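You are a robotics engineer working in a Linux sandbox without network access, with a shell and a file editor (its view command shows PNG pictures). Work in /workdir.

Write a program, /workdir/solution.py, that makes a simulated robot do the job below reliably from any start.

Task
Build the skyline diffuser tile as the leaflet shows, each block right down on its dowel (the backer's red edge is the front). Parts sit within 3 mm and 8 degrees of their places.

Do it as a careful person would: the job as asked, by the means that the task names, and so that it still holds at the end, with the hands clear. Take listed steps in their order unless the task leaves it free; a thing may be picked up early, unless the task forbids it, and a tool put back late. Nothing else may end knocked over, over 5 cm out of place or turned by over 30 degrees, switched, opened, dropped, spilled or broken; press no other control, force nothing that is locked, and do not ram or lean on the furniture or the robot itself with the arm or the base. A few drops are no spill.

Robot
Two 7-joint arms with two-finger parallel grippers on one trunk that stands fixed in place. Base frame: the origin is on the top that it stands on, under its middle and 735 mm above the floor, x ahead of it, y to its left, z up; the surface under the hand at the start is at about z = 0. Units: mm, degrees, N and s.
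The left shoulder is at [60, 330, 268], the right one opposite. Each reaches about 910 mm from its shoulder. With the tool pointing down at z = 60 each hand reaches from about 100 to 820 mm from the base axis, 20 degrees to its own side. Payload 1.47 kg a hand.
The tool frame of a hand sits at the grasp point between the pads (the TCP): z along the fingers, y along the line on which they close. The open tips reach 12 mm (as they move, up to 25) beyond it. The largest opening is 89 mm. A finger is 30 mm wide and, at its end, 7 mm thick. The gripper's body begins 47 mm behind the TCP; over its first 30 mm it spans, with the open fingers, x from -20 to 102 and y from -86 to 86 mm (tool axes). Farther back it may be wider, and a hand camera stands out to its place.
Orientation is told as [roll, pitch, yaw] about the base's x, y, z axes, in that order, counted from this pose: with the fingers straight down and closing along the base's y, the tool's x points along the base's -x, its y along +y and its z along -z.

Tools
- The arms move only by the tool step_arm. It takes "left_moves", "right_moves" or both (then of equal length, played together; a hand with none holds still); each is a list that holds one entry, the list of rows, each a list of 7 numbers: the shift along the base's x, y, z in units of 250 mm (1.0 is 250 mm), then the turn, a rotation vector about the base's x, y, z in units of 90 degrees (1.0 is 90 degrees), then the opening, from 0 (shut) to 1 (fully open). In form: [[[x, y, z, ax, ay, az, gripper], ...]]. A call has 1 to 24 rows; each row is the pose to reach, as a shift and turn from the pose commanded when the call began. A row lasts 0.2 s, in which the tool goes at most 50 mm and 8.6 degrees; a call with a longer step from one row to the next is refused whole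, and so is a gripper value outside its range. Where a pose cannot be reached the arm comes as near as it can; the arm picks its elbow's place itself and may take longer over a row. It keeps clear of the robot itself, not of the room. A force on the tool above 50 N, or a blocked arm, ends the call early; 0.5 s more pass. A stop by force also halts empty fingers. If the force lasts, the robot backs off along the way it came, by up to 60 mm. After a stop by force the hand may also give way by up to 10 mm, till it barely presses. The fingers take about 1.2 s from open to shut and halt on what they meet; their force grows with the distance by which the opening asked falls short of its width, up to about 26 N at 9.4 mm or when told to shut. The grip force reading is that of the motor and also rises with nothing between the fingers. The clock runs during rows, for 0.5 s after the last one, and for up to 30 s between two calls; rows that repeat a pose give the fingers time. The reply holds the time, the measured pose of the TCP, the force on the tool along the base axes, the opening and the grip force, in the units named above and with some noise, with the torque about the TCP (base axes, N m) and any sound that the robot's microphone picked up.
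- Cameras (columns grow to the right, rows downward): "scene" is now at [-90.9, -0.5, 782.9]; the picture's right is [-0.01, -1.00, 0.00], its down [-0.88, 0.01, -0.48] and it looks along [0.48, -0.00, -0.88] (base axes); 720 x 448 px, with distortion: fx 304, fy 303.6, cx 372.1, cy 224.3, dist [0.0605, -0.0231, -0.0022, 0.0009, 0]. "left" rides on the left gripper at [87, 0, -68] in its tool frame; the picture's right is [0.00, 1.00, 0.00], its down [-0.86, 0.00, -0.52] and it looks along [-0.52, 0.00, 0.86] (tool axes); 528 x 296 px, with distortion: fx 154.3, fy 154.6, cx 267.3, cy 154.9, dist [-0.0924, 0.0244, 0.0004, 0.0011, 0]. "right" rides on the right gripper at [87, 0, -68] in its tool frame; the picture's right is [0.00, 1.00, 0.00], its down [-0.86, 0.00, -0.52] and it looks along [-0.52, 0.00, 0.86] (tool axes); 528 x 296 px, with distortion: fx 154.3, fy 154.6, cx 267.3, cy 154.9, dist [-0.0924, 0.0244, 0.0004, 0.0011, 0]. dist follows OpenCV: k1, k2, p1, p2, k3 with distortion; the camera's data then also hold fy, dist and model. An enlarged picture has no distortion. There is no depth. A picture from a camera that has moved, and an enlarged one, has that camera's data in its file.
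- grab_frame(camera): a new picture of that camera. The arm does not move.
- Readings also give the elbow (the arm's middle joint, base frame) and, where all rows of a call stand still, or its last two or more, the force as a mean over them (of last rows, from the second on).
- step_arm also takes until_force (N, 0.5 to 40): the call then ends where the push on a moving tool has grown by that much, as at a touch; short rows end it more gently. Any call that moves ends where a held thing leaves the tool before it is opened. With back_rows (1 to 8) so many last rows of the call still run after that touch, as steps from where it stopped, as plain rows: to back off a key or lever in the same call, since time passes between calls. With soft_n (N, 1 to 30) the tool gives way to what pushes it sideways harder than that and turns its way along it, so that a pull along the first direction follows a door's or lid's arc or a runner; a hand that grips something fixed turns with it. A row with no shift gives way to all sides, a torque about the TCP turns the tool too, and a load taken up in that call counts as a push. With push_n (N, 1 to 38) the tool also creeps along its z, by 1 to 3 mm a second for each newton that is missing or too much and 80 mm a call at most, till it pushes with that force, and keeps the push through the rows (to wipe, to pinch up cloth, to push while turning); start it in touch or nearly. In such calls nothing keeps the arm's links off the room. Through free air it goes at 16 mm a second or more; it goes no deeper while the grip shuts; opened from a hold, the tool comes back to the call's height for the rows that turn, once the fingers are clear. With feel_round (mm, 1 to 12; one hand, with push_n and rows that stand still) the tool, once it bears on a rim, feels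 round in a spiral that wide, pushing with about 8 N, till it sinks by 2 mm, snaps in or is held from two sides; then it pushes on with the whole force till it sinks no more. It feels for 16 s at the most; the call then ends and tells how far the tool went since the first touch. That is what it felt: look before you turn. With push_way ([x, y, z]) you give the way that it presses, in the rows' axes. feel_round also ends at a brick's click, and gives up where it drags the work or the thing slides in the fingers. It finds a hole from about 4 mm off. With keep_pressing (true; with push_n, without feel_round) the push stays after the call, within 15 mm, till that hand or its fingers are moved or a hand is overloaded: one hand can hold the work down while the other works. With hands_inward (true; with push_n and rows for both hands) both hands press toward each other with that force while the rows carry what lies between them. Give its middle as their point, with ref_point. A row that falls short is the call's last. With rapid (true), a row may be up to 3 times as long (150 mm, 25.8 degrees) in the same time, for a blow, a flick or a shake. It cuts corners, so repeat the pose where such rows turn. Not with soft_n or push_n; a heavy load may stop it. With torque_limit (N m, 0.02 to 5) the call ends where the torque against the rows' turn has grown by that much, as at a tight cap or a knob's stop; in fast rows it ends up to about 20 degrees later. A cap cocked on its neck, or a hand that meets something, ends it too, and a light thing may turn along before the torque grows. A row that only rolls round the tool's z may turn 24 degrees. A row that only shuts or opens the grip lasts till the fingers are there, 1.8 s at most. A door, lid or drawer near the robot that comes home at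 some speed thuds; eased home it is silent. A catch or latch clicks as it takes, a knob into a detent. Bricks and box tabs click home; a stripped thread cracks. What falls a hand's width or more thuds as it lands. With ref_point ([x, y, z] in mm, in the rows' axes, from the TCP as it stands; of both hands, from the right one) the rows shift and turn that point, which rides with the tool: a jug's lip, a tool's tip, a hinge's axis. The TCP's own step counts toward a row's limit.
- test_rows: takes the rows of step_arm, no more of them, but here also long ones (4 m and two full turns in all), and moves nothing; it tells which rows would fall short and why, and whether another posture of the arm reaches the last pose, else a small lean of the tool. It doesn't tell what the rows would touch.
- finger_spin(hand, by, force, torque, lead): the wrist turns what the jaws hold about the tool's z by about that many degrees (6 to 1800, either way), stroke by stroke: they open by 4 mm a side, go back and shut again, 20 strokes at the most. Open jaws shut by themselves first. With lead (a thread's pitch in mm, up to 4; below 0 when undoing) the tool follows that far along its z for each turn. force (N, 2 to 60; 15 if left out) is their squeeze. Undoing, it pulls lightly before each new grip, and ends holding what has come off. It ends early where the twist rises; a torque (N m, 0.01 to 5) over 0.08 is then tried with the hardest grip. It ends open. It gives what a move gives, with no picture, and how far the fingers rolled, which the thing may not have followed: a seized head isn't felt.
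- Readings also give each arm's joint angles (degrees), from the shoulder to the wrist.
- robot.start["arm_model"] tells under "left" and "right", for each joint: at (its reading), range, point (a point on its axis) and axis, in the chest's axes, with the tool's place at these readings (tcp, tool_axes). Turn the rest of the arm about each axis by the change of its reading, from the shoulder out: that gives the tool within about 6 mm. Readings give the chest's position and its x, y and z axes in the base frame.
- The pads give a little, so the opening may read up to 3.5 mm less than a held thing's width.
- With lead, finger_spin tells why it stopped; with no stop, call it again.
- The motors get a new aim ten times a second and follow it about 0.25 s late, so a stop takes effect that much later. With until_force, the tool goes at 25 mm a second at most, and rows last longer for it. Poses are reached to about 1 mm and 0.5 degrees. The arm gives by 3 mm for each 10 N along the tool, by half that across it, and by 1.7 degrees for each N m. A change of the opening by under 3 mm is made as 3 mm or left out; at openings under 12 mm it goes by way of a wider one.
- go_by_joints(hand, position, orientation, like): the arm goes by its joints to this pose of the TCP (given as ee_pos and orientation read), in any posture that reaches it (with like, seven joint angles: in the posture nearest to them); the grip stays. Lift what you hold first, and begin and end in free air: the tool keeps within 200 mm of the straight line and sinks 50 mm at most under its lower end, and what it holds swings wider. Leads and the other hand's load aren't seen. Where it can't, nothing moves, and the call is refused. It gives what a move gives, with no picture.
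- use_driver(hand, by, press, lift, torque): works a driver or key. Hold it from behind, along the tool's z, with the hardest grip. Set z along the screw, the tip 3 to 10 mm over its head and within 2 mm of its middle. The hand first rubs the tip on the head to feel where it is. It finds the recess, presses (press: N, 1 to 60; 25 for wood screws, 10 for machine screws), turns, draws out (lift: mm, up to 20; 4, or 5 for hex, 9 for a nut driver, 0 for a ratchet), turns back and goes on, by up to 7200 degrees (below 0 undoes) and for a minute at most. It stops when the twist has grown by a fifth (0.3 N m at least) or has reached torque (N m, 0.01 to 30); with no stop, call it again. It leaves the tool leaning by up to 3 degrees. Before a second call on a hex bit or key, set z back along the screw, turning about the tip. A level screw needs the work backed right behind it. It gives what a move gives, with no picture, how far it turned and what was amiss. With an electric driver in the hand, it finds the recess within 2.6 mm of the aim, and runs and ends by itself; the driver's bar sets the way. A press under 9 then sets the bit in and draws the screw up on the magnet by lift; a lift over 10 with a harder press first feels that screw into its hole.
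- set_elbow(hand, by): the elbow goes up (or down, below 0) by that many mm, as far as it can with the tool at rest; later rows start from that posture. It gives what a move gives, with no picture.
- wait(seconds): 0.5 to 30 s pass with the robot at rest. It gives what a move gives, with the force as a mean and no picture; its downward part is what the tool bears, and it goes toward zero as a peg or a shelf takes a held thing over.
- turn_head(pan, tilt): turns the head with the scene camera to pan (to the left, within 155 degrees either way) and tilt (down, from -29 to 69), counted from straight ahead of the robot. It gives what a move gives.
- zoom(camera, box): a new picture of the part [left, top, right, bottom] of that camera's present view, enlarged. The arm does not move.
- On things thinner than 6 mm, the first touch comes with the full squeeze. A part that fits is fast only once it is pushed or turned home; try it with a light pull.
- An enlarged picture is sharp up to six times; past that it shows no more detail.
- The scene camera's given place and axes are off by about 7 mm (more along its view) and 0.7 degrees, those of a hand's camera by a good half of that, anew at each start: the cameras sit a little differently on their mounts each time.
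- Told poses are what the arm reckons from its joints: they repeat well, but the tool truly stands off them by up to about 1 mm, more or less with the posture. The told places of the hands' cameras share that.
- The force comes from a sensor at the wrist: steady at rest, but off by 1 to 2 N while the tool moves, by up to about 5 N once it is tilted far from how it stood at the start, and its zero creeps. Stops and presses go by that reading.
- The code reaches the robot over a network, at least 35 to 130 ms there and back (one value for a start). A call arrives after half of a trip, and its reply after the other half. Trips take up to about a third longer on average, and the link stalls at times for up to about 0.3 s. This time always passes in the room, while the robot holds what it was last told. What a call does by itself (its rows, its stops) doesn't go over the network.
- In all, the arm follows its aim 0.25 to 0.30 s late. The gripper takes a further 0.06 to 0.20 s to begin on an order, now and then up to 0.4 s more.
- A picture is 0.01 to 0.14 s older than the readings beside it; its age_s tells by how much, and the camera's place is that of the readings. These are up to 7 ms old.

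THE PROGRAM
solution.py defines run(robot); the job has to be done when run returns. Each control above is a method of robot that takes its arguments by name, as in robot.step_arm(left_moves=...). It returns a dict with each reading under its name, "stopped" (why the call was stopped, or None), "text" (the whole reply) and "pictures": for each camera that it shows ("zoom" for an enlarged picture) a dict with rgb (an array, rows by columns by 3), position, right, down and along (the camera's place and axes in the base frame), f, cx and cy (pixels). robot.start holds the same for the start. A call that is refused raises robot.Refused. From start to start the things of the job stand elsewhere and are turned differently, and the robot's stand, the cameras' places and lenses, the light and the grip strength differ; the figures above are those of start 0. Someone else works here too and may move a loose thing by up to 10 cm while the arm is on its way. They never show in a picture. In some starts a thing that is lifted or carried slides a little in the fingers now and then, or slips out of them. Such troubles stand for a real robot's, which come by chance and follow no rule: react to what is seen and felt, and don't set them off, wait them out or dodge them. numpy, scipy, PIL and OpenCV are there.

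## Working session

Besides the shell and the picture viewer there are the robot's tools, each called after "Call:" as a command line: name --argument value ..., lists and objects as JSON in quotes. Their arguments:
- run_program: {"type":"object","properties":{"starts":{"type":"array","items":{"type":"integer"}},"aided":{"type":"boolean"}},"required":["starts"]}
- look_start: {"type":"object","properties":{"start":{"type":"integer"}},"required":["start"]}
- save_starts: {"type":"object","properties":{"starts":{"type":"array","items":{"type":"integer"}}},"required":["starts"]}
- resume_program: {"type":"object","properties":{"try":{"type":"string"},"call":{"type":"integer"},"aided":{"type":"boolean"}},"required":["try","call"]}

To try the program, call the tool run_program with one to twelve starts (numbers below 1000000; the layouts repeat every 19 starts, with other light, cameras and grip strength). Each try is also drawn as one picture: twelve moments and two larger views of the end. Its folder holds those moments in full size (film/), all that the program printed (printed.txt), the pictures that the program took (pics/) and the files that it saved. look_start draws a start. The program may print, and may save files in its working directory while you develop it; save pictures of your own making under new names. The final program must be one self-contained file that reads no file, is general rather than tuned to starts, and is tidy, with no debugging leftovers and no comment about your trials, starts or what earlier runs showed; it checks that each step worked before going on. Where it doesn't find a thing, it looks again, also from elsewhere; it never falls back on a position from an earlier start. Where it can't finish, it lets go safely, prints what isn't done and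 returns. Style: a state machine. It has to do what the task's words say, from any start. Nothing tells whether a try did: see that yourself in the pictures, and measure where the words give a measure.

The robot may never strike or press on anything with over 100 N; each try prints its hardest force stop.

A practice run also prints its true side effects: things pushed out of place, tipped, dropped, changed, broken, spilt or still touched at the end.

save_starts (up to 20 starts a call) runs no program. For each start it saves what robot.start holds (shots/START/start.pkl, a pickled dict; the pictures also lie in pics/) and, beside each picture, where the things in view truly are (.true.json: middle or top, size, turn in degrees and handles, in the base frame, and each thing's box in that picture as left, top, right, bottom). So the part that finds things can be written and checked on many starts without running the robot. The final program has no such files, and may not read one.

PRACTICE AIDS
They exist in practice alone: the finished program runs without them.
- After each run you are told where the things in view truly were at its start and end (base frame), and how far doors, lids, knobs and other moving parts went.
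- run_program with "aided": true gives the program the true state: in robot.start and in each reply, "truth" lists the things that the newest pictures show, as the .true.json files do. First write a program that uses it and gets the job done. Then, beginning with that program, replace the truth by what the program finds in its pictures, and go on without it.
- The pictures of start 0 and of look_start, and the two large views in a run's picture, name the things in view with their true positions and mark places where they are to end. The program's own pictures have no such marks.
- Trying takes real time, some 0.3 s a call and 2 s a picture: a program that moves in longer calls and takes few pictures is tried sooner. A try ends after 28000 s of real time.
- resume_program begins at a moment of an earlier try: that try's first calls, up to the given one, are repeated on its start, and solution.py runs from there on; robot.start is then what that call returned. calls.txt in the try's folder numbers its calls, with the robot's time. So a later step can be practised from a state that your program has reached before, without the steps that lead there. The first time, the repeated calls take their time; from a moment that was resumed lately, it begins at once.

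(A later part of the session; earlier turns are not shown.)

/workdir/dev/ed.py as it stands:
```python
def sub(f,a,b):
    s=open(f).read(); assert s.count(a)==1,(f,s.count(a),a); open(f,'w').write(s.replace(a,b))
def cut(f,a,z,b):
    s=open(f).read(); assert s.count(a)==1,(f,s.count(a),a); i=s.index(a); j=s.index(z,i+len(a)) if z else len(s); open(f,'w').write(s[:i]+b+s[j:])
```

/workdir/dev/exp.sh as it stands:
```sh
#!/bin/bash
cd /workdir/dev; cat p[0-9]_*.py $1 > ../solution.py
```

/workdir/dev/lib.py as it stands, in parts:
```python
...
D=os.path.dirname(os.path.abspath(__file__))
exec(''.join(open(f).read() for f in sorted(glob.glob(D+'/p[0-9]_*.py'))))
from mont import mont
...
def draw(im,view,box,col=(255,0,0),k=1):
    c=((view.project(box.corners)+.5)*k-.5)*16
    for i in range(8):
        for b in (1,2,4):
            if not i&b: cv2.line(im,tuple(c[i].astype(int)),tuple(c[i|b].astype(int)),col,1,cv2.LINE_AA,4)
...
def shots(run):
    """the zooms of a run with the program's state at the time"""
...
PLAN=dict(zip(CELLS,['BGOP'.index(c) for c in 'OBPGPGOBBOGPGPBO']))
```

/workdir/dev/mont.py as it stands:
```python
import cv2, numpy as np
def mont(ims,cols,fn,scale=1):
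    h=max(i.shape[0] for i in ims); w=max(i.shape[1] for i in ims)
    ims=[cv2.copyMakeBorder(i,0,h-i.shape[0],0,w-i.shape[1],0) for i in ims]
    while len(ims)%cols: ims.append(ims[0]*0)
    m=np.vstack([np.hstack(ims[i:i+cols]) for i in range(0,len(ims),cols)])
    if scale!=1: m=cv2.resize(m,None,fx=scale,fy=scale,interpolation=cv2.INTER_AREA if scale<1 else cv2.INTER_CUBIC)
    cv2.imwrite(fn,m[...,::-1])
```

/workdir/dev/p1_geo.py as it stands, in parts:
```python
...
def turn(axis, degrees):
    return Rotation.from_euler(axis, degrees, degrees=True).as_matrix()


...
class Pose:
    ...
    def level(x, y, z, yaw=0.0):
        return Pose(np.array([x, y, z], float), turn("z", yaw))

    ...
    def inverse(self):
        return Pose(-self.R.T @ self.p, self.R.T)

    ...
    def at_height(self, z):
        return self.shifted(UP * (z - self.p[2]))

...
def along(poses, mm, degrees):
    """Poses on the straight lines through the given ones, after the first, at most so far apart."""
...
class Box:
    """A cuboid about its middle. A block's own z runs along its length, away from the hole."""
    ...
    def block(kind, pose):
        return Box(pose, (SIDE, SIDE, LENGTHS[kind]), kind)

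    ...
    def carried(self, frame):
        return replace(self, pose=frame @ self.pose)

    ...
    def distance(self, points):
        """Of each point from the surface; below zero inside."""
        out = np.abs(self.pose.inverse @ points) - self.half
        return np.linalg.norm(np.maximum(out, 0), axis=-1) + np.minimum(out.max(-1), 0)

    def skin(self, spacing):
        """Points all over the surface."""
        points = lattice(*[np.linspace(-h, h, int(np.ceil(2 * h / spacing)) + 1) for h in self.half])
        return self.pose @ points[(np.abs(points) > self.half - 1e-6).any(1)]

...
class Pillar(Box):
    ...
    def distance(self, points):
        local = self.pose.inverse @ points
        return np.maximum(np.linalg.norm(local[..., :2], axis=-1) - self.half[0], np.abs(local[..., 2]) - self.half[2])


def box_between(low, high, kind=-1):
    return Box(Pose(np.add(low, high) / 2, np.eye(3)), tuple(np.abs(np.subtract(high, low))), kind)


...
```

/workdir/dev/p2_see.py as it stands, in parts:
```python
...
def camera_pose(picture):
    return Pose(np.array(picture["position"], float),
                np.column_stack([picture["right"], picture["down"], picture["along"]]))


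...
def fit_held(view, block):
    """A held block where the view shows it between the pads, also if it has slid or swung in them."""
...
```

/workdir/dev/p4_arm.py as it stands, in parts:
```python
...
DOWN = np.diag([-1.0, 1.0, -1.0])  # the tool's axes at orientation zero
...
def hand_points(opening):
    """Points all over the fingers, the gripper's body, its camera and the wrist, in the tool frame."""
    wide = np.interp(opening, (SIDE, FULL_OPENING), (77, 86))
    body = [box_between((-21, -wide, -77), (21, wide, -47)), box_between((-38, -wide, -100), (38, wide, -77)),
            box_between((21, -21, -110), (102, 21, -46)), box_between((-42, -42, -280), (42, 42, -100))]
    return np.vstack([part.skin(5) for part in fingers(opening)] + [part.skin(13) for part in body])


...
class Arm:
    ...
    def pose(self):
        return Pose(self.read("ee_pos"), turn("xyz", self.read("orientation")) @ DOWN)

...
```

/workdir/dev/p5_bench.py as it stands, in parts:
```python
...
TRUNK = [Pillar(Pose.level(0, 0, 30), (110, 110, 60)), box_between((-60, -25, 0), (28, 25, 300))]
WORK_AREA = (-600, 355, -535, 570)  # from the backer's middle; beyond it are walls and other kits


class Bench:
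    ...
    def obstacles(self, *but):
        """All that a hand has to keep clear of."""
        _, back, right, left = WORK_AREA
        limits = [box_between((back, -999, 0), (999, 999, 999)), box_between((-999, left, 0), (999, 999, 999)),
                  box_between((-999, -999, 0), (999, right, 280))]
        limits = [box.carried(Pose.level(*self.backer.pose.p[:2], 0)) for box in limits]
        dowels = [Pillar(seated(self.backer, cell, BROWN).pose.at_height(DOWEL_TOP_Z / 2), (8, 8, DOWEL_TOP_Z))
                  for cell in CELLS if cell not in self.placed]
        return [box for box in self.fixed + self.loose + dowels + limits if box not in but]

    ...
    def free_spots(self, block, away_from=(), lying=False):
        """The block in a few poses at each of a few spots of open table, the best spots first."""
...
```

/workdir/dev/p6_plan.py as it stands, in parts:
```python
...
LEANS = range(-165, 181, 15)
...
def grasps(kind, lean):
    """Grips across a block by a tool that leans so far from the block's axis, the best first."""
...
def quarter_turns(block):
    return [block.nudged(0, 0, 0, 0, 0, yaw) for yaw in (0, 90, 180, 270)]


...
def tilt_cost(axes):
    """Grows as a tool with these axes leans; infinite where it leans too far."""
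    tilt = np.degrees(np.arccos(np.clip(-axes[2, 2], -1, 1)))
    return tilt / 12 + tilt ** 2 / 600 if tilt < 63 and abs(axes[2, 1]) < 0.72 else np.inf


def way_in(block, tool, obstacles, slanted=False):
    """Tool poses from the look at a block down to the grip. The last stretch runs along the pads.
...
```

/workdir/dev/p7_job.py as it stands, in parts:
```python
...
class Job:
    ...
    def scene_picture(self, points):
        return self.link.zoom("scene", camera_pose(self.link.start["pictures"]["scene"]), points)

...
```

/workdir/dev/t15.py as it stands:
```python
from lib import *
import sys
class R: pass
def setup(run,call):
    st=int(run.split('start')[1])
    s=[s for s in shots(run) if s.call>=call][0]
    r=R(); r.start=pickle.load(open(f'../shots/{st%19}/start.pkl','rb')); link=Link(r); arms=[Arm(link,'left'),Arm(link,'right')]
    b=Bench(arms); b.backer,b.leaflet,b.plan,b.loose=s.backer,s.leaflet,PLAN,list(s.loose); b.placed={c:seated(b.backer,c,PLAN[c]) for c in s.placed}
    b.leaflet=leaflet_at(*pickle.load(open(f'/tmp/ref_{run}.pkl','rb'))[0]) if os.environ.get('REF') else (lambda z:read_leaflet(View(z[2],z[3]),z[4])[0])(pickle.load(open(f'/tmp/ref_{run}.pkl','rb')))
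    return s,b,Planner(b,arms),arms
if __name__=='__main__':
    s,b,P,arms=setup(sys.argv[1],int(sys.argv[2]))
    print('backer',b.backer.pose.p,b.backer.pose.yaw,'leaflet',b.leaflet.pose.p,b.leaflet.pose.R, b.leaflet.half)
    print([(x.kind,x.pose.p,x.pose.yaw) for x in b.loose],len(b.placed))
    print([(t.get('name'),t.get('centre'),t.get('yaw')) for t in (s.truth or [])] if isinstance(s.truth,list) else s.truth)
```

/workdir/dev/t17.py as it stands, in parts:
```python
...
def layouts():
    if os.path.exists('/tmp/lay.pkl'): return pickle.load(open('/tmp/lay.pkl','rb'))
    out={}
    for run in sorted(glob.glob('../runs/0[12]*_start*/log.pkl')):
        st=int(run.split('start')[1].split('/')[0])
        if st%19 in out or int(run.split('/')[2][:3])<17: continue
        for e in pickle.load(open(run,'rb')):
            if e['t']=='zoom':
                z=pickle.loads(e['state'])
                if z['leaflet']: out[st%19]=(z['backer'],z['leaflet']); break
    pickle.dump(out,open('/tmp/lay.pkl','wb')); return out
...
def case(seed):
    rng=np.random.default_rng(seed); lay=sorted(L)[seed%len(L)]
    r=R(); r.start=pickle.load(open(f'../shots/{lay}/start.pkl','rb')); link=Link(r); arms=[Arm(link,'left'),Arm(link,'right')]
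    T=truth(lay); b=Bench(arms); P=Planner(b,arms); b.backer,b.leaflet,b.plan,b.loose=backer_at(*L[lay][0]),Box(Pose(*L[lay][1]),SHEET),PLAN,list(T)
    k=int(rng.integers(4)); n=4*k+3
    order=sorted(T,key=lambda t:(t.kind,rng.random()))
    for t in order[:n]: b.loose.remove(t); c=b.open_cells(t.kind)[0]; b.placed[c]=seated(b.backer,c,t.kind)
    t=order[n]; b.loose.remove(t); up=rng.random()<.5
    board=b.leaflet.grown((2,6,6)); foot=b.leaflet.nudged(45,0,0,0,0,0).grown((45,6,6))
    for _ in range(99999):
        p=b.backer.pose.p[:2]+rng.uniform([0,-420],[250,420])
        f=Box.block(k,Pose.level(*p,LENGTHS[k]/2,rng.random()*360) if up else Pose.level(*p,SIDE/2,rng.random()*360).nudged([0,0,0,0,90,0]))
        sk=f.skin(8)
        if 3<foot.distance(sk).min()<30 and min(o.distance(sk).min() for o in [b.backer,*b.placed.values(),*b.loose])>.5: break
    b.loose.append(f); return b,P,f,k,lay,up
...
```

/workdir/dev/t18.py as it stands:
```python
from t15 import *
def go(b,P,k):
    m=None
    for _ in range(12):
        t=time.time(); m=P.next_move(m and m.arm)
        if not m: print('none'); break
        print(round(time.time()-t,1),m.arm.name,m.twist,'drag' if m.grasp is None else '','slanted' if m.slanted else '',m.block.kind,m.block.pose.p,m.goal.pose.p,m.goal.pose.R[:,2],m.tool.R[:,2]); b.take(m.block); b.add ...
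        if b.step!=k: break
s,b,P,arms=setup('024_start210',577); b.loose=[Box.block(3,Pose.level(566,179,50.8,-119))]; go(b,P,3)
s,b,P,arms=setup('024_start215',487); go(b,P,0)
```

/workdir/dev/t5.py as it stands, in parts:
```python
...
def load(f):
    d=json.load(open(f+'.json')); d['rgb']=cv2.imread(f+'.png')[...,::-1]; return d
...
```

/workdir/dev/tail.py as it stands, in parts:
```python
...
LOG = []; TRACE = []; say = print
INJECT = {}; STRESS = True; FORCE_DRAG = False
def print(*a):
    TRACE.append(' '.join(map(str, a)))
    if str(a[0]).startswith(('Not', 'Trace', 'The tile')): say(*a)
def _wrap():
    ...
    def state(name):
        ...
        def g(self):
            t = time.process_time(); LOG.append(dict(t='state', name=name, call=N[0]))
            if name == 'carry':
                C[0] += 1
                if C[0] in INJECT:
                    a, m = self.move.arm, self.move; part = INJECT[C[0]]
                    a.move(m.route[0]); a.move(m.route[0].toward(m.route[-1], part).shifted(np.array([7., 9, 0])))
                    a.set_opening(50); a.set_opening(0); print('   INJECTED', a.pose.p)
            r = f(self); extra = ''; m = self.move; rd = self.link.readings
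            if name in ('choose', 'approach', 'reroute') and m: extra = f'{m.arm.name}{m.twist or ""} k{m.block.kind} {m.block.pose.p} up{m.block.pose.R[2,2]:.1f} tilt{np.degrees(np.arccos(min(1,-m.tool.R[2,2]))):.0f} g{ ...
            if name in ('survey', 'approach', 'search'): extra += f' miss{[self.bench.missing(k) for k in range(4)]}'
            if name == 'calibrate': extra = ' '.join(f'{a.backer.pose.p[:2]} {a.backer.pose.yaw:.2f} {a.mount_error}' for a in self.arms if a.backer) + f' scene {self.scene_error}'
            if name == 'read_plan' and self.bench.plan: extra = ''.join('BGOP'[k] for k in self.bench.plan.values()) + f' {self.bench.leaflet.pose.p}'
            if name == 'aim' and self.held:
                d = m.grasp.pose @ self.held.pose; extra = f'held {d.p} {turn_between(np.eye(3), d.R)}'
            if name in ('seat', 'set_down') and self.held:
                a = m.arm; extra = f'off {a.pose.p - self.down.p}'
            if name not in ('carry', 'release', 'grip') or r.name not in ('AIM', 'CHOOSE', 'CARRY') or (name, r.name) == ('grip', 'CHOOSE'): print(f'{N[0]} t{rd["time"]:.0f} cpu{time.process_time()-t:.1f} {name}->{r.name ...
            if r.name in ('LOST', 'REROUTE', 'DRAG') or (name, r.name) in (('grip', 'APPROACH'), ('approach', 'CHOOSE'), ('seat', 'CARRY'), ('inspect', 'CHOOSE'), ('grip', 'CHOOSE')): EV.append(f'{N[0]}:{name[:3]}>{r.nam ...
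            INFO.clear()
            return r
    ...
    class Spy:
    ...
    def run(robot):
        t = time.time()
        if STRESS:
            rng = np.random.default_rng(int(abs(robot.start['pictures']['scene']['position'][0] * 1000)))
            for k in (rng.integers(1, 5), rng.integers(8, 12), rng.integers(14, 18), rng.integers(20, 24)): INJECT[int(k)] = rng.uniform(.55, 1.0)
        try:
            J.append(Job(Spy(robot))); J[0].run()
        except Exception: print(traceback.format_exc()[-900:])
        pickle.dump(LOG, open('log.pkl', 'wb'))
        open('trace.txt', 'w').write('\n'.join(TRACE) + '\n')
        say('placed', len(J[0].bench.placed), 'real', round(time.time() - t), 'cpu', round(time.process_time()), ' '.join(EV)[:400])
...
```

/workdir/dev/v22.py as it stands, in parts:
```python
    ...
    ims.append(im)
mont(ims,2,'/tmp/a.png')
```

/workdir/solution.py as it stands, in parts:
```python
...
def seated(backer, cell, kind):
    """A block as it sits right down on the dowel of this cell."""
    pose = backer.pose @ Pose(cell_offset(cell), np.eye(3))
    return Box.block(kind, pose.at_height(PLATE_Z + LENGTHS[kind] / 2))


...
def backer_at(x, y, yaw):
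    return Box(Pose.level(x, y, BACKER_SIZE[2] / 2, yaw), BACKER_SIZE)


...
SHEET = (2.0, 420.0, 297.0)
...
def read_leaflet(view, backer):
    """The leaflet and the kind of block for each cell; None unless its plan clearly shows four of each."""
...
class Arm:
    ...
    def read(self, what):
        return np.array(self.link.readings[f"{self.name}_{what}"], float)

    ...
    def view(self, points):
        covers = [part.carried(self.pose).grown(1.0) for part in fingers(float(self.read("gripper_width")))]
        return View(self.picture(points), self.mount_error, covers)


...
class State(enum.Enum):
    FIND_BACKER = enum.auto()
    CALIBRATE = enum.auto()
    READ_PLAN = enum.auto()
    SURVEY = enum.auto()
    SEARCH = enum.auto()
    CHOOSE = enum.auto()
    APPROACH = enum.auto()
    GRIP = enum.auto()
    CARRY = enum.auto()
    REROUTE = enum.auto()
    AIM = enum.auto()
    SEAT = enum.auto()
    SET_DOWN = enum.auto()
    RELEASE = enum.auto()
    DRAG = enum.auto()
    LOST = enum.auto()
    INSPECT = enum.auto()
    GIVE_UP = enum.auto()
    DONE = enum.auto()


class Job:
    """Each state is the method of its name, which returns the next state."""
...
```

```bash
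cd /workdir/dev; cat > t19.py <<'E'
from t15 import *
s,b,P,arms=setup('024_start210',577); block=Box.block(3,Pose.level(566,179,50.8,-119)); b.loose=[block]
obstacles=b.obstacles(block); goals=[t for g in b.free_spots(block) for t in quarter_turns(g)]
def who(pts): 
    d=[o.distance(pts).min() for o in obstacles]; i=int(np.argmin(d)); return i,round(d[i],1)
for turned in quarter_turns(block):
  for lean in LEANS:
    ax=turned.pose.R@turn('y',lean)@DOWN
    if tilt_cost(ax)==np.inf or ax[1,2]>0.01 or abs(ax[0,1])<.8: continue
    r=[]
    for g in grasps(3,lean):
        tool=turned.pose@g.pose; i,d=who(tool@hand_points(g.opening)); 
        way=way_in(block,tool,obstacles,True)
        m=min(who(p@hand_points(g.opening))[1] for p in along(way,25,15))
        mb=min(who(p@replace(turned,pose=g.pose.inverse).skin(15))[1] for p in along(way[::-1],25,15))
        r.append((d,i,m,mb,g.pose.p.round(),g.opening,round(g.cost,1)))
    print(lean,ax[:,2],ax[:,0],max(r,key=lambda e:e[0]),max(r,key=lambda e:e[2])[:4])
print([ (i,o.pose.p,o.size) for i,o in enumerate(obstacles) if o.kind<0][:10])
E
python3 t19.py | sed 's/np.float64//g'
```

```text
-60 [-0.42 -0.76 -0.5 ] [ 0.24  0.44 -0.87] ((-35.4), 23, (-60.6), (13.0), array([ 2.,  0., 47.]), 52, (2.4)) ((-35.4), 23, (-60.6), (13.0))
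-45 [-0.34 -0.62 -0.71] [ 0.34  0.62 -0.71] ((-17.0), 23, (-37.5), (9.0), array([ 5.,  0., 50.]), 52, (2.5)) ((-17.0), 23, (-37.5), (9.0))
-30 [-0.24 -0.44 -0.87] [ 0.42  0.76 -0.5 ] ((6.0), 23, (-10.8), (4.7), array([ 1.,  0., 26.]), 52, (1.8)) ((-2.0), 1, (-8.6), (4.7))
-15 [-0.13 -0.23 -0.97] [ 0.47  0.84 -0.26] ((4.0), 1, (-11.6), (-0.5), array([-19.,   0.,  15.]), 52, (3.8)) ((-1.6), 1, (-8.5), (0.2))
0 [ 0.  0. -1.] [0.48 0.87 0.  ] ((-15.2), 1, (-16.9), (-9.4), array([-15.,   0.,  16.]), 52, (4.0)) ((-16.2), 1, (-16.5), (-11.2))
0 [ 0.  0. -1.] [-0.48 -0.87  0.  ] ((-15.5), 1, (-16.9), (-8.2), array([ 8.,  0., 40.]), 52, (1.4)) ((-16.2), 1, (-16.5), (-11.2))
15 [-0.13 -0.23 -0.97] [-0.47 -0.84  0.26] ((-5.2), 1, (-9.3), (0.5), array([19.,  0., 61.]), 52, (3.5)) ((-8.4), 1, (-8.5), (0.2))
30 [-0.24 -0.44 -0.87] [-0.42 -0.76  0.5 ] ((-1.8), 23, (-16.3), (4.7), array([15.,  0., 59.]), 52, (2.2)) ((-2.3), 1, (-8.6), (4.7))
45 [-0.34 -0.62 -0.71] [-0.34 -0.62  0.71] ((-17.0), 23, (-37.5), (9.0), array([-5.,  0., 50.]), 52, (2.5)) ((-17.0), 23, (-37.5), (9.0))
60 [-0.42 -0.76 -0.5 ] [-0.24 -0.44  0.87] ((-35.4), 23, (-60.6), (13.0), array([-2.,  0., 47.]), 52, (2.4)) ((-35.4), 23, (-60.6), (13.0))
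[(0, array([338.86,  10.64,  10.  ]), (180.0, 180.0, 20.0)), (1, array([573.78, -58.16, 131.01]), ((34.0), (430.0), (311.0))), (2, array([590.14, -57.53,   2.  ]), (np.int64(185), np.int64(426), np.int64(4))), (3, array([ 0.,  0., 30.]), (110, 110, 60)), (4, array([-16.,   0., 150.]), (np.int64(88), np.int64(50), np.int64(300))), (5, array([ 60.33, 329.88, 165.  ]), (130, 130, 330)), (6, array([  60.07, -330.12,  165.  ]), (130, 130, 330)), (22, array([282.58,  36.97,  13.  ]), (8, 8, 26.0)), (23, array([1015.86,   10.64,  499.5 ]), (np.int64(644), np.int64(1998), np.int64(999))), (24, array([338.86, 795.14, 499.5 ]), (np.int64(1998), np.int64(429), np.int64(999)))]
```

```bash
cd /workdir/dev; cat > v23.py <<'E'
from lib import *
L=pickle.load(open('/tmp/lay.pkl','rb')); ims=[]
for lay in sorted(L):
    p=pickle.load(open(f'../shots/{lay}/start.pkl','rb'))['pictures']['scene']; cam=camera_pose(p); bx,by,yaw=L[lay][0]
    xs,ys=np.arange(560,100,-3.),np.arange(620,-620,-3.)
    G=np.stack(np.broadcast_arrays(bx+xs[:,None],by+ys[None,:],0*xs[:,None]),-1).reshape(-1,3)
    K=np.array([[p['f'],0,p['cx']],[0,p.get('fy',p['f']),p['cy']],[0,0,1]])
    uv=cv2.projectPoints(cam.inverse@G,np.zeros(3),np.zeros(3),K,np.array(p['dist'],float))[0].reshape(len(xs),len(ys),2).astype(np.float32)
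    im=cv2.remap(p['rgb'],uv[...,0],uv[...,1],cv2.INTER_LINEAR); im=np.clip((im-np.median(im))*2.+128,0,255).astype(np.uint8)
    for x,c in((355,(255,0,0)),(400,(0,0,255))): im[int((560-x)/3),::4]=c
    cv2.putText(im,f'{lay} y{yaw:.0f}',(180,15),0,.5,(255,255,0),2); ims.append(im)
mont(ims,4,'/tmp/a.png')
E
python3 v23.py
```

```text
(no output)
```

View /tmp/a.png

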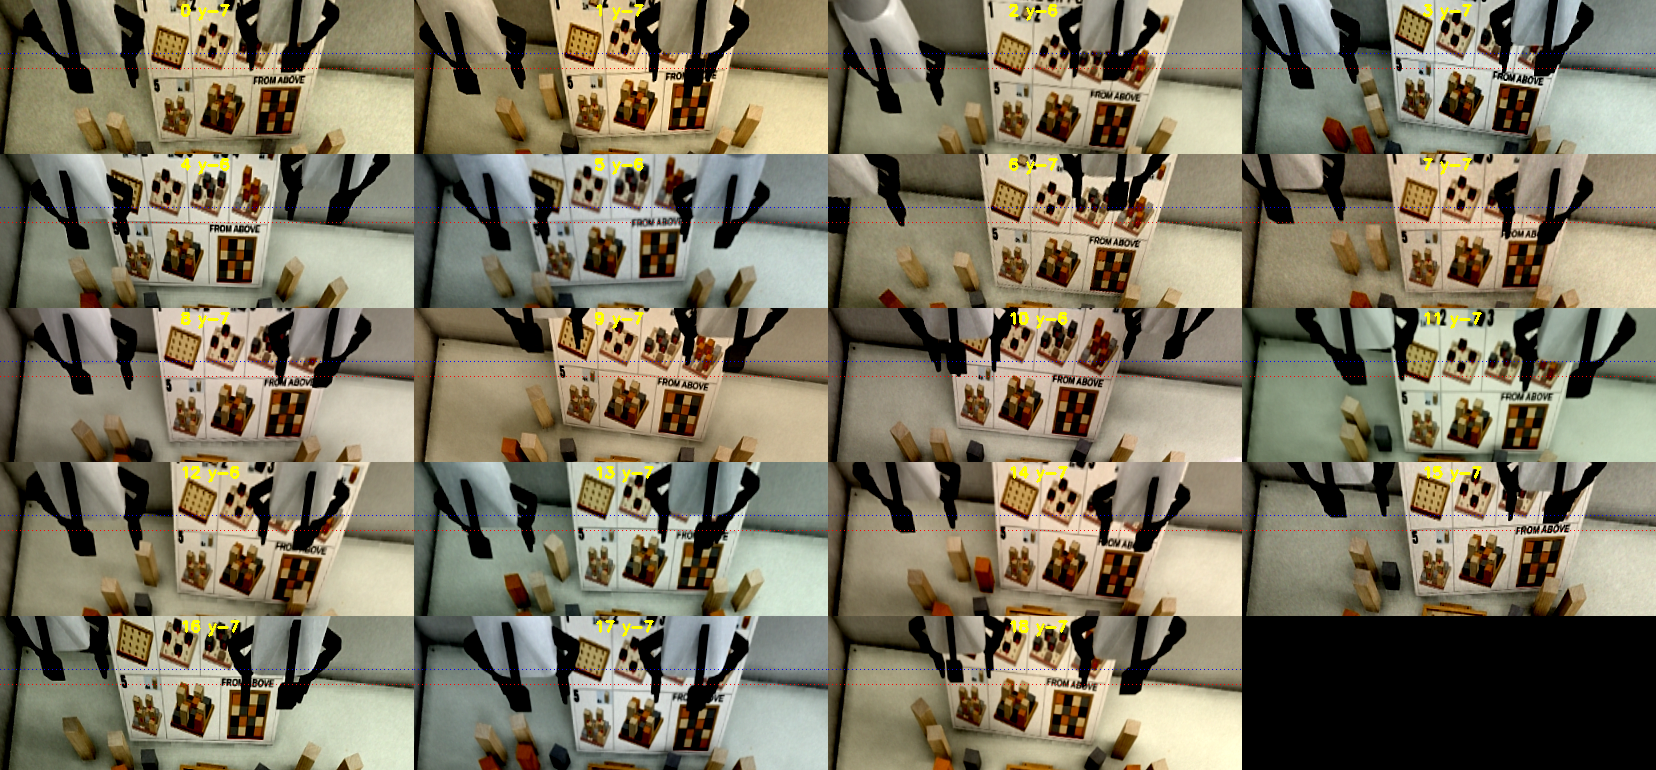

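```bash
cd /workdir/dev; python3 - <<'E'
from ed import *
f='p5_bench.py'
cut(f,'        _, back, right, left = WORK_AREA','        dowels = ','''        frame, (right, left) = self.backer.pose.at_height(0), WORK_AREA[2:]
        sides = box_between((-999, left, 0), (999, 999, 999)), box_between((-999, -999, 0), (999, right, 280))
        limits = [BACK_WALL.carried(frame), *(box.carried(Pose.level(*frame.p)) for box in sides)]
''')
sub(f,'''walls and other kits
''','''walls and other kits
BACK_WALL = box_between((385, -999, 0), (999, 999, 999))  # in the backer's axes, with a margin
''')
E
python3 t18.py; REF=1 python3 t18.py | head -3;  python3 t19.py | sed 's/np.float64//g' | head -4
```

```text
1.1 left 0  slanted 3 [566.  179.   50.8] [282.58  36.97  62.8 ] [0. 0. 1.] [-0.42 -0.76 -0.5 ]
1.2 left 0 drag  0 [411.98 155.04  19.05] [373.41 201.    19.05] [ 0.03  1.   -0.  ] [ 0.  0. -1.]
6.2 left 0   0 [373.41 201.    19.05] [ 270.   -114.06   19.05] [-0.71  0.71  0.  ] [-0. -0. -1.]
1.6 right 0   0 [ 270.   -114.06   19.05] [145.   -64.06  12.7 ] [0. 0. 1.] [ 0.35 -0.35 -0.87]
0.3 right 0   0 [145.   -64.06  12.7 ] [350.    73.62  24.7 ] [0. 0. 1.] [ 0.  0. -1.]
1.0 left 0  slanted 3 [566.  179.   50.8] [282.58  36.97  62.8 ] [0. 0. 1.] [-0.42 -0.76 -0.5 ]
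1.2 left 0 drag  0 [411.98 155.04  19.05] [373.41 201.    19.05] [ 0.03  1.   -0.  ] [ 0.  0. -1.]
6.0 left 0   0 [373.41 201.    19.05] [ 270.   -114.06   19.05] [-0.71  0.71  0.  ] [-0. -0. -1.]
-60 [-0.42 -0.76 -0.5 ] [ 0.24  0.44 -0.87] ((30.1), 1, (8.8), (13.0), array([-21.,   0.,   8.]), 52, (2.1)) ((20.9), 1, (9.4), (13.0))
-45 [-0.34 -0.62 -0.71] [ 0.34  0.62 -0.71] ((34.6), 1, (4.0), (9.0), array([-25.,   0.,  11.]), 52, (3.5)) ((21.3), 1, (4.0), (9.0))
-30 [-0.24 -0.44 -0.87] [ 0.42  0.76 -0.5 ] ((33.2), 2, (-3.6), (4.7), array([-22.,   0.,   2.]), 52, (4.2)) ((20.5), 1, (-1.9), (4.7))
-15 [-0.13 -0.23 -0.97] [ 0.47  0.84 -0.26] ((4.0), 1, (-11.6), (-0.5), array([-19.,   0.,  15.]), 52, (3.8)) ((-1.6), 1, (-8.5), (0.2))
```

```bash
cd /workdir/dev; sed -i "s/{m.arm.name\[0\]}{m.twist or \"\"}k/{m.arm.name[0]}{m.twist or \"\"}{\"S\"*m.slanted}k/" t17.py; export OMP_NUM_THREADS=1 OPENBLAS_NUM_THREADS=1; time timeout 570 python3 t17.py 0 152
```

```text
152 of 152 layouts 19
real	3m7.760s
user	6m10.729s
sys	0m0.188s
```

```bash
cd /workdir/dev; cat > mkres.py <<'E'
# builds a dev solution that resumes a logged run after the given call
from lib import *
import sys,base64,zlib,re,subprocess
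run,call=sys.argv[1],int(sys.argv[2]); st=int(run.split('start')[1])
S=shots(run); s=[s for s in S if s.call>call][0]
start=pickle.load(open(f'../shots/{st}/start.pkl','rb')); start.pop('truth',None)
for p in start['pictures'].values(): p['rgb']=np.zeros_like(p['rgb'])
first=[x for x in S if x.state=='read_plan'][-1]; L=read_leaflet(first.view(),first.backer)[0]
line=[l for l in open(f'../runs/{run}/trace.txt') if 'calibrate->' in l][-1]
nums=[float(x) for x in re.findall(r'-?\d+\.\d*',line.split('READ_PLAN')[1])]
z=dict(s.z,start=start,leaflet=(L.pose.p,L.pose.R),backers=[nums[0:3],nums[9:12]],plan=PLAN); print(z['backers'],z['backer'])
z['backers'][1]=z['backer']
blob=base64.b64encode(zlib.compress(pickle.dumps(z))).decode()
t=open('tail.py').read().replace('STRESS = True','STRESS = False')
t=t.replace("J.append(Job(Spy(robot))); J[0].run()",f'''import base64, zlib
            z = pickle.loads(zlib.decompress(base64.b64decode("{blob}")))
            spy = Spy(robot); spy.start = z['start']; j = Job(spy); J.append(j); j.link.call('wait', seconds=0.5); b = j.bench
            b.backer = backer_at(*z['backer']); b.leaflet = Box(Pose(*z['leaflet']), SHEET); b.plan = z['plan']; j.scene_error = z['se']
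            b.placed = {{c: seated(b.backer, c, b.plan[c]) for c in z['placed']}}; b.loose = [Box.block(k, Pose(p, R)) for k, p, R in z['loose']]
            for a, bk in zip(j.arms, z['backers']): a.backer = backer_at(*bk); a.mount_error = z['me'][a.name]; a.commanded = a.pose; a.opening = float(a.read('gripper_width'))
            j.clue = min((a.pose.p for a in j.arms), key=lambda p: p[2]); Job.find_backer = lambda self: State.CHOOSE
            j.run()''')
open('../solution.py','w').write(''.join(open(f).read() for f in sorted(glob.glob('p[0-9]_*.py')))+t)
E
sed -i 's/g{m.grasp.cost if m.grasp else -1:.1f}/{"SLANT " * m.slanted}g{m.grasp.cost if m.grasp else -1:.1f}/' tail.py; sed -n '553,558p' ../runs/024_start210/calls.txt | cut -c1-150; sed -n '427,432p' ../runs/024_start215/calls.txt | cut -c1-150
```

```text
553 1074.3 s step_arm
554 1076.0 s step_arm
555 1077.7 s step_arm
556 1079.7 s step_arm
557 1084.8 s go_by_joints
558 1084.8 s zoom
427 952.7 s step_arm
428 954.3 s step_arm
429 956.1 s step_arm
430 957.9 s step_arm
431 959.8 s step_arm
432 960.9 s go_by_joints
```

Call:
save_starts --starts '[210,215]'

```text
shots/210: start.pkl, pics/000_scene.true.json, pics/000_right.true.json, pics/000_left.true.json
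shots/215: start.pkl, pics/000_scene.true.json, pics/000_right.true.json, pics/000_left.true.json
```

```bash
cd /workdir/dev; python3 mkres.py 024_start210 556; python3 -c "import ast;ast.parse(open('../solution.py').read())"; wc ../solution.py
```

```text
[[339.3, 10.7, -6.63], [338.9, 10.6, -6.63]] (np.float64(338.85994827818797), np.float64(10.637122366851445), np.float64(-6.634995740182795))
  2000  11757 109128 ../solution.py
```

Call:
resume_program --try "024_start210" --call 556 --aided true

```text
start 210: the program ran to its end; ended at 1154 s after 35 calls; force stops 0; side effects: none; picture: runs/026_start210/film.png
truly, at the start (base frame, mm): three-inch tile block middle [380.0, 271.0, 38.0], turned -88.0 degrees; one-inch tile block middle [287.0, 176.0, 13.0], turned -95.0 degrees; four-inch tile block middle [562.0, 200.0, 51.0], turned -86.0 degrees; two-inch tile block middle [201.0, 132.0, 25.0], turned -100.0 degrees; four-inch tile block middle [422.0, -270.0, 51.0], turned -118.0 degrees; two-inch tile block middle [203.0, -222.0, 25.0], turned 66.0 degrees; three-inch tile block middle [182.0, -114.0, 38.0], turned -102.0 degrees; one-inch tile block middle [247.0, -150.0, 13.0], turned -101.0 degrees; one-inch tile block middle [380.0, 145.0, 13.0], turned -90.0 degrees; three-inch tile block middle [310.0, 357.0, 38.0], turned -78.0 degrees; two-inch tile block middle [444.0, 154.0, 25.0], turned -105.0 degrees; four-inch tile block middle [499.0, 312.0, 51.0], turned -103.0 degrees; two-inch tile block middle [391.0, -192.0, 25.0], turned -127.0 degrees; four-inch tile block middle [482.0, -347.0, 51.0], turned -104.0 degrees; one-inch tile block middle [318.0, -185.0, 13.0], turned -92.0 degrees; three-inch tile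 block middle [195.0, -341.0, 38.0], turned 31.0 degrees
truly, at the end (base frame, mm): three-inch tile block middle [405.0, 62.0, 50.0], turned -97.0 degrees; one-inch tile block middle [327.0, 70.0, 25.0], turned -97.0 degrees; four-inch tile block middle [284.0, 36.0, 63.0], turned -96.0 degrees; two-inch tile block middle [288.0, 76.0, 37.0], turned -97.0 degrees; four-inch tile block middle [314.0, -45.0, 63.0], turned -96.0 degrees; two-inch tile block middle [318.0, -6.0, 37.0], turned 83.0 degrees; three-inch tile block middle [275.0, -41.0, 50.0], turned -97.0 degrees; one-inch tile block middle [280.0, -2.0, 25.0], turned -97.0 degrees; one-inch tile block middle [400.0, 23.0, 25.0], turned -97.0 degrees; three-inch tile block middle [322.0, 32.0, 50.0], turned -95.0 degrees; two-inch tile block middle [362.0, 28.0, 37.0], turned -96.0 degrees; four-inch tile block middle [366.0, 66.0, 63.0], turned -97.0 degrees; two-inch tile block middle [391.0, -54.0, 37.0], turned -97.0 degrees; four-inch tile block middle [395.0, -15.0, 63.0], turned -97.0 degrees; one-inch tile block middle [352.0, -50.0, 25.0], turned -96.0 degrees; three-inch tile block middle [357.0, -11.0, 50.0], turned -97.0 degrees
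The tile is built: all sixteen blocks are down on their dowels.
placed 16 real 65 cpu 7
```

```bash
cd /workdir/dev; cut -c1-250 ../runs/026_start210/trace.txt; python3 mkres.py 024_start215 430
```

```text
1 t1081 cpu0.0 choose->SEARCH  
9 t1093 cpu3.8 search->CHOOSE  miss[0, 0, 0, 0] 
9 t1093 cpu0.8 choose->APPROACH left k3 [566.3 179.6  50.8] up1.0 tilt60 SLANT g1.5 c45.4 -> (3, 1) 
11 t1100 cpu0.4 approach->GRIP left k3 [566.2 179.3  50.8] up1.0 tilt60 SLANT g1.5 c45.5 -> (3, 1) miss[0, 0, 0, 0] 
23 t1125 cpu0.2 aim->SEAT held [-0.5 -0.2 -0.4] [-0.  -0.   0.1] ['tile[0.1 1.1] 0.13 s0.90']
25 t1134 cpu0.0 seat->RELEASE off [ 0.3 -0.6  0.1] 
27 t1137 cpu0.0 choose->INSPECT left k3 [566.2 179.3  50.8] up1.0 tilt60 SLANT g1.5 c45.5 -> (3, 1) 
The tile is built: all sixteen blocks are down on their dowels.
35 t1154 cpu0.4 inspect->DONE  
[[287.7, 62.0, -6.6], [289.2, 60.9, -6.66]] (np.float64(289.1649109568712), np.float64(60.93917954572282), np.float64(-6.661672797852866))
```

Call:
resume_program --try "024_start215" --call 430 --aided true

```text
start 215: the program ran to its end; ended at 1689 s after 357 calls; force stops 0; side effects: none; picture: runs/027_start215/film.png
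truly, at the start (base frame, mm): three-inch tile block middle [332.0, 319.0, 38.0], turned -84.0 degrees; one-inch tile block middle [124.0, 143.0, 13.0], turned 161.0 degrees; four-inch tile block middle [451.0, 246.0, 51.0], turned -101.0 degrees; two-inch tile block middle [140.0, 253.0, 25.0], turned -121.0 degrees; four-inch tile block middle [367.0, -210.0, 51.0], turned -99.0 degrees; two-inch tile block middle [101.0, -151.0, 25.0], turned -111.0 degrees; three-inch tile block middle [285.0, -188.0, 38.0], turned 99.0 degrees; one-inch tile block middle [207.0, -102.0, 13.0], turned -93.0 degrees; one-inch tile block middle [324.0, 198.0, 13.0], turned -91.0 degrees; three-inch tile block middle [363.0, 454.0, 38.0], turned 133.0 degrees; two-inch tile block middle [382.0, 220.0, 25.0], turned -79.0 degrees; four-inch tile block middle [464.0, 398.0, 51.0], turned -80.0 degrees; two-inch tile block middle [347.0, -97.0, 25.0], turned 174.0 degrees; four-inch tile block middle [355.0, -315.0, 51.0], turned -115.0 degrees; one-inch tile block middle [278.0, -127.0, 13.0], turned -76.0 degrees; three-inch tile block middle [179.0, -289.0, 38.0], turned -90.0 degrees
truly, at the end (base frame, mm): three-inch tile block middle [354.0, 112.0, 50.0], turned -96.0 degrees; one-inch tile block middle [350.0, 73.0, 25.0], turned 83.0 degrees; four-inch tile block middle [316.0, 117.0, 63.0], turned -96.0 degrees; two-inch tile block middle [311.0, 78.0, 37.0], turned -96.0 degrees; four-inch tile block middle [263.0, 5.0, 63.0], turned -97.0 degrees; two-inch tile block middle [268.0, 43.0, 37.0], turned -96.0 degrees; three-inch tile block middle [224.0, 9.0, 50.0], turned 83.0 degrees; one-inch tile block middle [302.0, 0.0, 25.0], turned -7.0 degrees; one-inch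 tile block middle [277.0, 121.0, 25.0], turned -7.0 degrees; three-inch tile block middle [273.0, 82.0, 50.0], turned 174.0 degrees; two-inch tile block middle [238.0, 125.0, 37.0], turned -96.0 degrees; four-inch tile block middle [346.0, 34.0, 63.0], turned -96.0 degrees; two-inch tile block middle [341.0, -5.0, 37.0], turned 174.0 degrees; four-inch tile block middle [233.0, 87.0, 63.0], turned -97.0 degrees; one-inch tile block middle [229.0, 48.0, 25.0], turned -97.0 degrees; three-inch tile block middle [307.0, 39.0, 50.0], turned -96.0 degrees
The tile is built: all sixteen blocks are down on their dowels.
placed 16 real 702 cpu 86 26:cho>dra 35:dra>los 67:app>cho 70:app>cho 194:gri>cho
```

```bash
cd /workdir/dev; sed -n 1,30p ../runs/027_start215/trace.txt | cut -c1-210; grep -n -B3 -A2 "grip->CHOOSE" ../runs/027_start215/trace.txt | cut -c1-300; echo ----212; grep -B4 -A3 "set_down->REROUTE" ../runs/024_start212/trace.txt | cut -c1-210 | head -30; echo ---216; grep -B3 -A3 "seat->CARRY" ../runs/024_start216/trace.txt | cut -c1-330
```

```text
1 t959 cpu0.0 choose->SEARCH  
12 t982 cpu10.6 search->CHOOSE  miss[0, 0, 0, 0] ['fallen k0 n4 [412.6 155.6  19.1] ax[0. 1. 0.]']
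12 t982 cpu1.3 choose->APPROACH left k1 [382.2 224.4  25.4] up1.0 tilt0 g0.0 c0.5 -> [295.  235.9  25.4] 
14 t988 cpu0.7 approach->GRIP left k1 [381.3 223.7  25.4] up1.0 tilt0 g0.0 c0.5 -> [295.  235.9  25.4] miss[0, 0, 0, 0] 
23 t1002 cpu0.2 aim->SET_DOWN held [ 1.6 -0.  -0.3] [0.  0.2 0. ] 
24 t1004 cpu0.0 set_down->RELEASE off [ 0.1 -0.2  0.1] 
26 t1008 cpu1.2 choose->DRAG left k0 [411.  155.2  19.1] up0.0 tilt0 g-1.0 c0.0 -> [372.5 201.2  19.1] 
35 t1030 cpu0.0 drag->LOST  
37 t1034 cpu0.0 lost->CHOOSE  
37 t1034 cpu0.0 choose->SEARCH left k0 [411.  155.2  19.1] up0.0 tilt0 g-1.0 c0.0 -> [372.5 201.2  19.1] 
48 t1062 cpu11.9 search->CHOOSE  miss[0, 0, 0, 0] ['fallen k0 n4 [382.1 176.3  19.1] ax[-0.  1. -0.]']
48 t1062 cpu6.8 choose->APPROACH left k0 [382.1 176.3  19.1] up-0.0 tilt0 g0.4 c2.3 -> [ 195.  -114.1   19.1] 
50 t1071 cpu0.5 approach->GRIP left k0 [381.3 175.9  19.1] up-0.0 tilt0 g0.4 c2.3 -> [ 195.  -114.1   19.1] miss[0, 0, 0, 0] 
60 t1088 cpu0.2 aim->SET_DOWN held [ 4.9 -0.1  0.2] [-0. -0. -0.] 
61 t1092 cpu0.0 set_down->RELEASE off [ 0.6 -0.5  0.3] 
63 t1095 cpu2.2 choose->APPROACH right k0 [ 195.  -114.1   19.1] up0.0 tilt30 g2.3 c23.3 -> [ 270.  -114.1   12.7] 
67 t1106 cpu0.6 approach->CHOOSE right k0 [ 195.  -114.1   19.1] up0.0 tilt30 g2.3 c23.3 -> [ 270.  -114.1   12.7] miss[0, 0, 0, 0] 
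67 t1106 cpu1.2 choose->APPROACH left k0 [ 198.4 -116.4   19.1] up0.0 tilt60 g2.2 c24.7 -> [145.  -64.1  12.7] 
70 t1114 cpu0.7 approach->CHOOSE left k0 [ 198.4 -116.4   19.1] up0.0 tilt60 g2.2 c24.7 -> [145.  -64.1  12.7] miss[0, 0, 0, 0] 
70 t1114 cpu11.2 choose->APPROACH right k0 [ 196.7 -115.3   19.1] up0.0 tilt0 g0.4 c4.7 -> [ 470.  -339.1   19.1] 
73 t1135 cpu0.8 approach->GRIP right k0 [ 198.  -115.6   19.1] up0.0 tilt0 g0.4 c4.7 -> [ 470.  -339.1   19.1] miss[0, 0, 0, 0] 
83 t1153 cpu0.2 aim->SET_DOWN held [ 0.4 -0.   0.5] [0. 0. 0.] 
85 t1161 cpu0.0 set_down->RELEASE off [-0.1 -0.8  0. ] 
87 t1164 cpu4.8 choose->APPROACH right k0 [ 470.  -339.1   19.1] up0.0 tilt0 g0.4 c7.7 -> [ 270.  -114.1   19.1] 
90 t1173 cpu0.6 approach->GRIP right k0 [ 469.5 -340.4   19.1] up0.0 tilt0 g0.4 c7.8 -> [ 270.  -114.1   19.1] miss[0, 0, 0, 0] 
100 t1190 cpu0.2 aim->SET_DOWN held [ 0.7 -0.   0.3] [ 0.   0.2 -0. ] 
102 t1198 cpu0.0 set_down->RELEASE off [ 0.2 -0.3 -0.3] 
104 t1201 cpu1.6 choose->APPROACH right k0 [ 270.  -114.1   19.1] up0.0 tilt30 g2.3 c20.4 -> [145.  -64.1  12.7] 
107 t1209 cpu0.9 approach->GRIP right k0 [ 271.2 -114.2   19.1] up0.0 tilt30 g2.3 c20.4 -> [145.  -64.1  12.7] miss[0, 0, 0, 0] 
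116 t1227 cpu0.2 aim->SET_DOWN held [-0.4 -0.  -0.6] [-0.   0.1  0. ] 
48-190 t1368 cpu0.6 choose->APPROACH right k1 [140.8 255.2  25.4] up1.0 tilt0 g1.0 c7.5 -> (1, 1) 
49-193 t1374 cpu0.4 approach->GRIP right k1 [139.9 253.8  25.4] up1.0 tilt0 g1.0 c7.4 -> (1, 1) miss[0, 0, 0, 0] 
50-    right hand would fall short: row 1, 2, 3, 4 (row 1: the arm would meet the other arm; short by 73.0 mm and 0.0 degrees; another posture of the arm reaches the last pose)
51:194 t1374 cpu0.0 grip->CHOOSE  
52-194 t1374 cpu0.6 choose->APPROACH right k1 [139.9 253.8  25.4] up1.0 tilt15 g0.2 c9.1 -> (1, 1) 
53-196 t1376 cpu0.4 approach->GRIP right k1 [139.9 253.7  25.4] up1.0 tilt15 g0.2 c9.1 -> (1, 1) miss[0, 0, 0, 0] 
----212
413 t847 cpu0.4 choose->APPROACH left k2 [418.9 318.3  19.1] up-0.0 tilt45 g1.3 c25.4 -> [370.  360.   38.1] 
417 t856 cpu0.6 approach->GRIP left k2 [419.  318.1  19.1] up-0.0 tilt45 g1.3 c25.3 -> [370.  360.   38.1] miss[0, 0, 0, 0] 
   INJECTED [391.2 353.2  93.3]
431 t881 cpu0.2 aim->SET_DOWN held [-0.5 -0.  -0.5] [-0.   0.1  0. ] 
432 t882 cpu0.0 set_down->REROUTE off [-0.   0.5 32.6] 
432 t882 cpu0.0 reroute->CARRY left k2 [419.  318.1  19.1] up-0.0 tilt45 g1.3 c25.3 -> [470.  410.   38.1] 
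436 t887 cpu0.2 aim->SET_DOWN held [-1.  -0.  -0.6] [-0.   0.1  0. ] 
437 t889 cpu0.0 set_down->REROUTE off [-0.2  0.3 32.1] 
437 t889 cpu0.0 reroute->CARRY left k2 [419.  318.1  19.1] up-0.0 tilt45 g1.3 c25.3 -> [320.  235.   38.1] 
441 t894 cpu0.2 aim->SET_DOWN held [-2.5 -0.  -0.5] [-0.   0.1  0. ] 
442 t897 cpu0.0 set_down->REROUTE off [ 0.   0.6 32. ] 
442 t897 cpu0.0 reroute->CARRY left k2 [419.  318.1  19.1] up-0.0 tilt45 g1.3 c25.3 -> [420.  260.   38.1] 
446 t903 cpu0.2 aim->SET_DOWN held [-6.9 -0.  -0.6] [-0.   0.1  0. ] 
447 t905 cpu0.0 set_down->RELEASE off [ 0.1  0.7 32.1] 
---216
31 t42 cpu2.0 choose->APPROACH right k0 [192.7 -16.4  12.7] up1.0 tilt0 g1.2 c2.1 -> (3, 2) 
33 t50 cpu0.5 approach->GRIP right k0 [193.1 -16.6  12.7] up1.0 tilt0 g1.2 c2.1 -> (3, 2) miss[0, 0, 0, 0] 
43 t64 cpu0.2 aim->SEAT held [-3.5  0.1  0.2] [-0.  -0.1 -0. ] ['tile[0.1 0.2] 0.05 s0.82']
58 t88 cpu0.0 seat->CARRY off [-0.9 -2.5 37.1] ['[ 0.5  0.2 20.8]>[ 0.8  0.6 20.7] c[-3.7  4.8]', '[ 0.3  0.  20.8]>[ 0.4  0.  20.8] c[-9.1  3.5]', '[ 2.4 -1.1 20.8]>[ 2.6 -0.8 20.8] c[2.1 2.1]', '[ 0.5 -1.2 20.6]>[ 0.8 -0.8 20.6] c[-2.8  0.9]']
63 t93 cpu0.2 aim->SEAT held [-3.6  0.1  0.2] [-0.  -0.1 -0. ] ['tile[-0.2  0.1] 0.04 s0.87']
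74 t111 cpu0.0 seat->CARRY off [ 0.2 -1.8 36.3] ['[ 0.7 -0.2 20.5]>[ 1.1  0.1 20.4] c[-7.   1.3]', '[ 1.2 -0.2 20.5]>[ 1.4  0.2 20.5] c[-5.6  2.4]', '[ 1.3 -0.6 20.5]>[ 1.8 -0.4 20.4] c[-11.4  -0.7]']
   INJECTED [280.3   4.8  88.7]
80 t121 cpu0.0 carry->LOST  
82 t125 cpu0.0 lost->CHOOSE  
```

```bash
cd /workdir/dev; cat > v24.py <<'E'
from lib import *
import sys
run=sys.argv[1]; calls=list(map(int,sys.argv[2].split(','))); ims=[]
for s in shots(run):
    if s.state in('aim','grip') and any(c-4<=s.call<=c for c in calls):
        v=s.view(); im=s.pic['rgb'].copy(); im=np.clip(255*(im/255.)**0.7,0,255).astype(np.uint8)
        if s.held:
            b=s.held.carried(s.tool); f=fit_held(v,b); draw(im,v,f,(0,255,0)); draw(im,v,b,(255,0,0))
            t=min(s.truth,key=lambda t:np.linalg.norm(np.array(t['centre'])-b.pose.p)); print(s.call,'prior',b.pose.p,'fit',f.pose.p,'true',t,'tool',s.tool.p,s.tool.yaw)
        ims.append(im)
mont(ims,2,'/tmp/a.png')
E
python3 v24.py 024_start216 38,43,63
```

```text
42 prior [279.55  -3.32  50.3 ] fit [275.86  -2.81  50.26] true {'name': 'one-inch tile block', 'centre': [279.0, -4.0, 43.0], 'size': [38.0, 38.0, 25.0], 'yaw': 174.0, 'tilt': 1, 'foot_top_z': [30.0, 57.0]} tool [279.4  -3.3  73.2] 173.60000000000002
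62 prior [279.71  -3.18  50.65] fit [279.59  -3.17  50.62] true {'name': 'one-inch tile block', 'centre': [283.0, -4.0, 44.0], 'size': [38.0, 38.0, 25.0], 'yaw': 173.0, 'tilt': 1, 'foot_top_z': [31.0, 57.0]} tool [283.2  -3.7  73.6] 173.1
```

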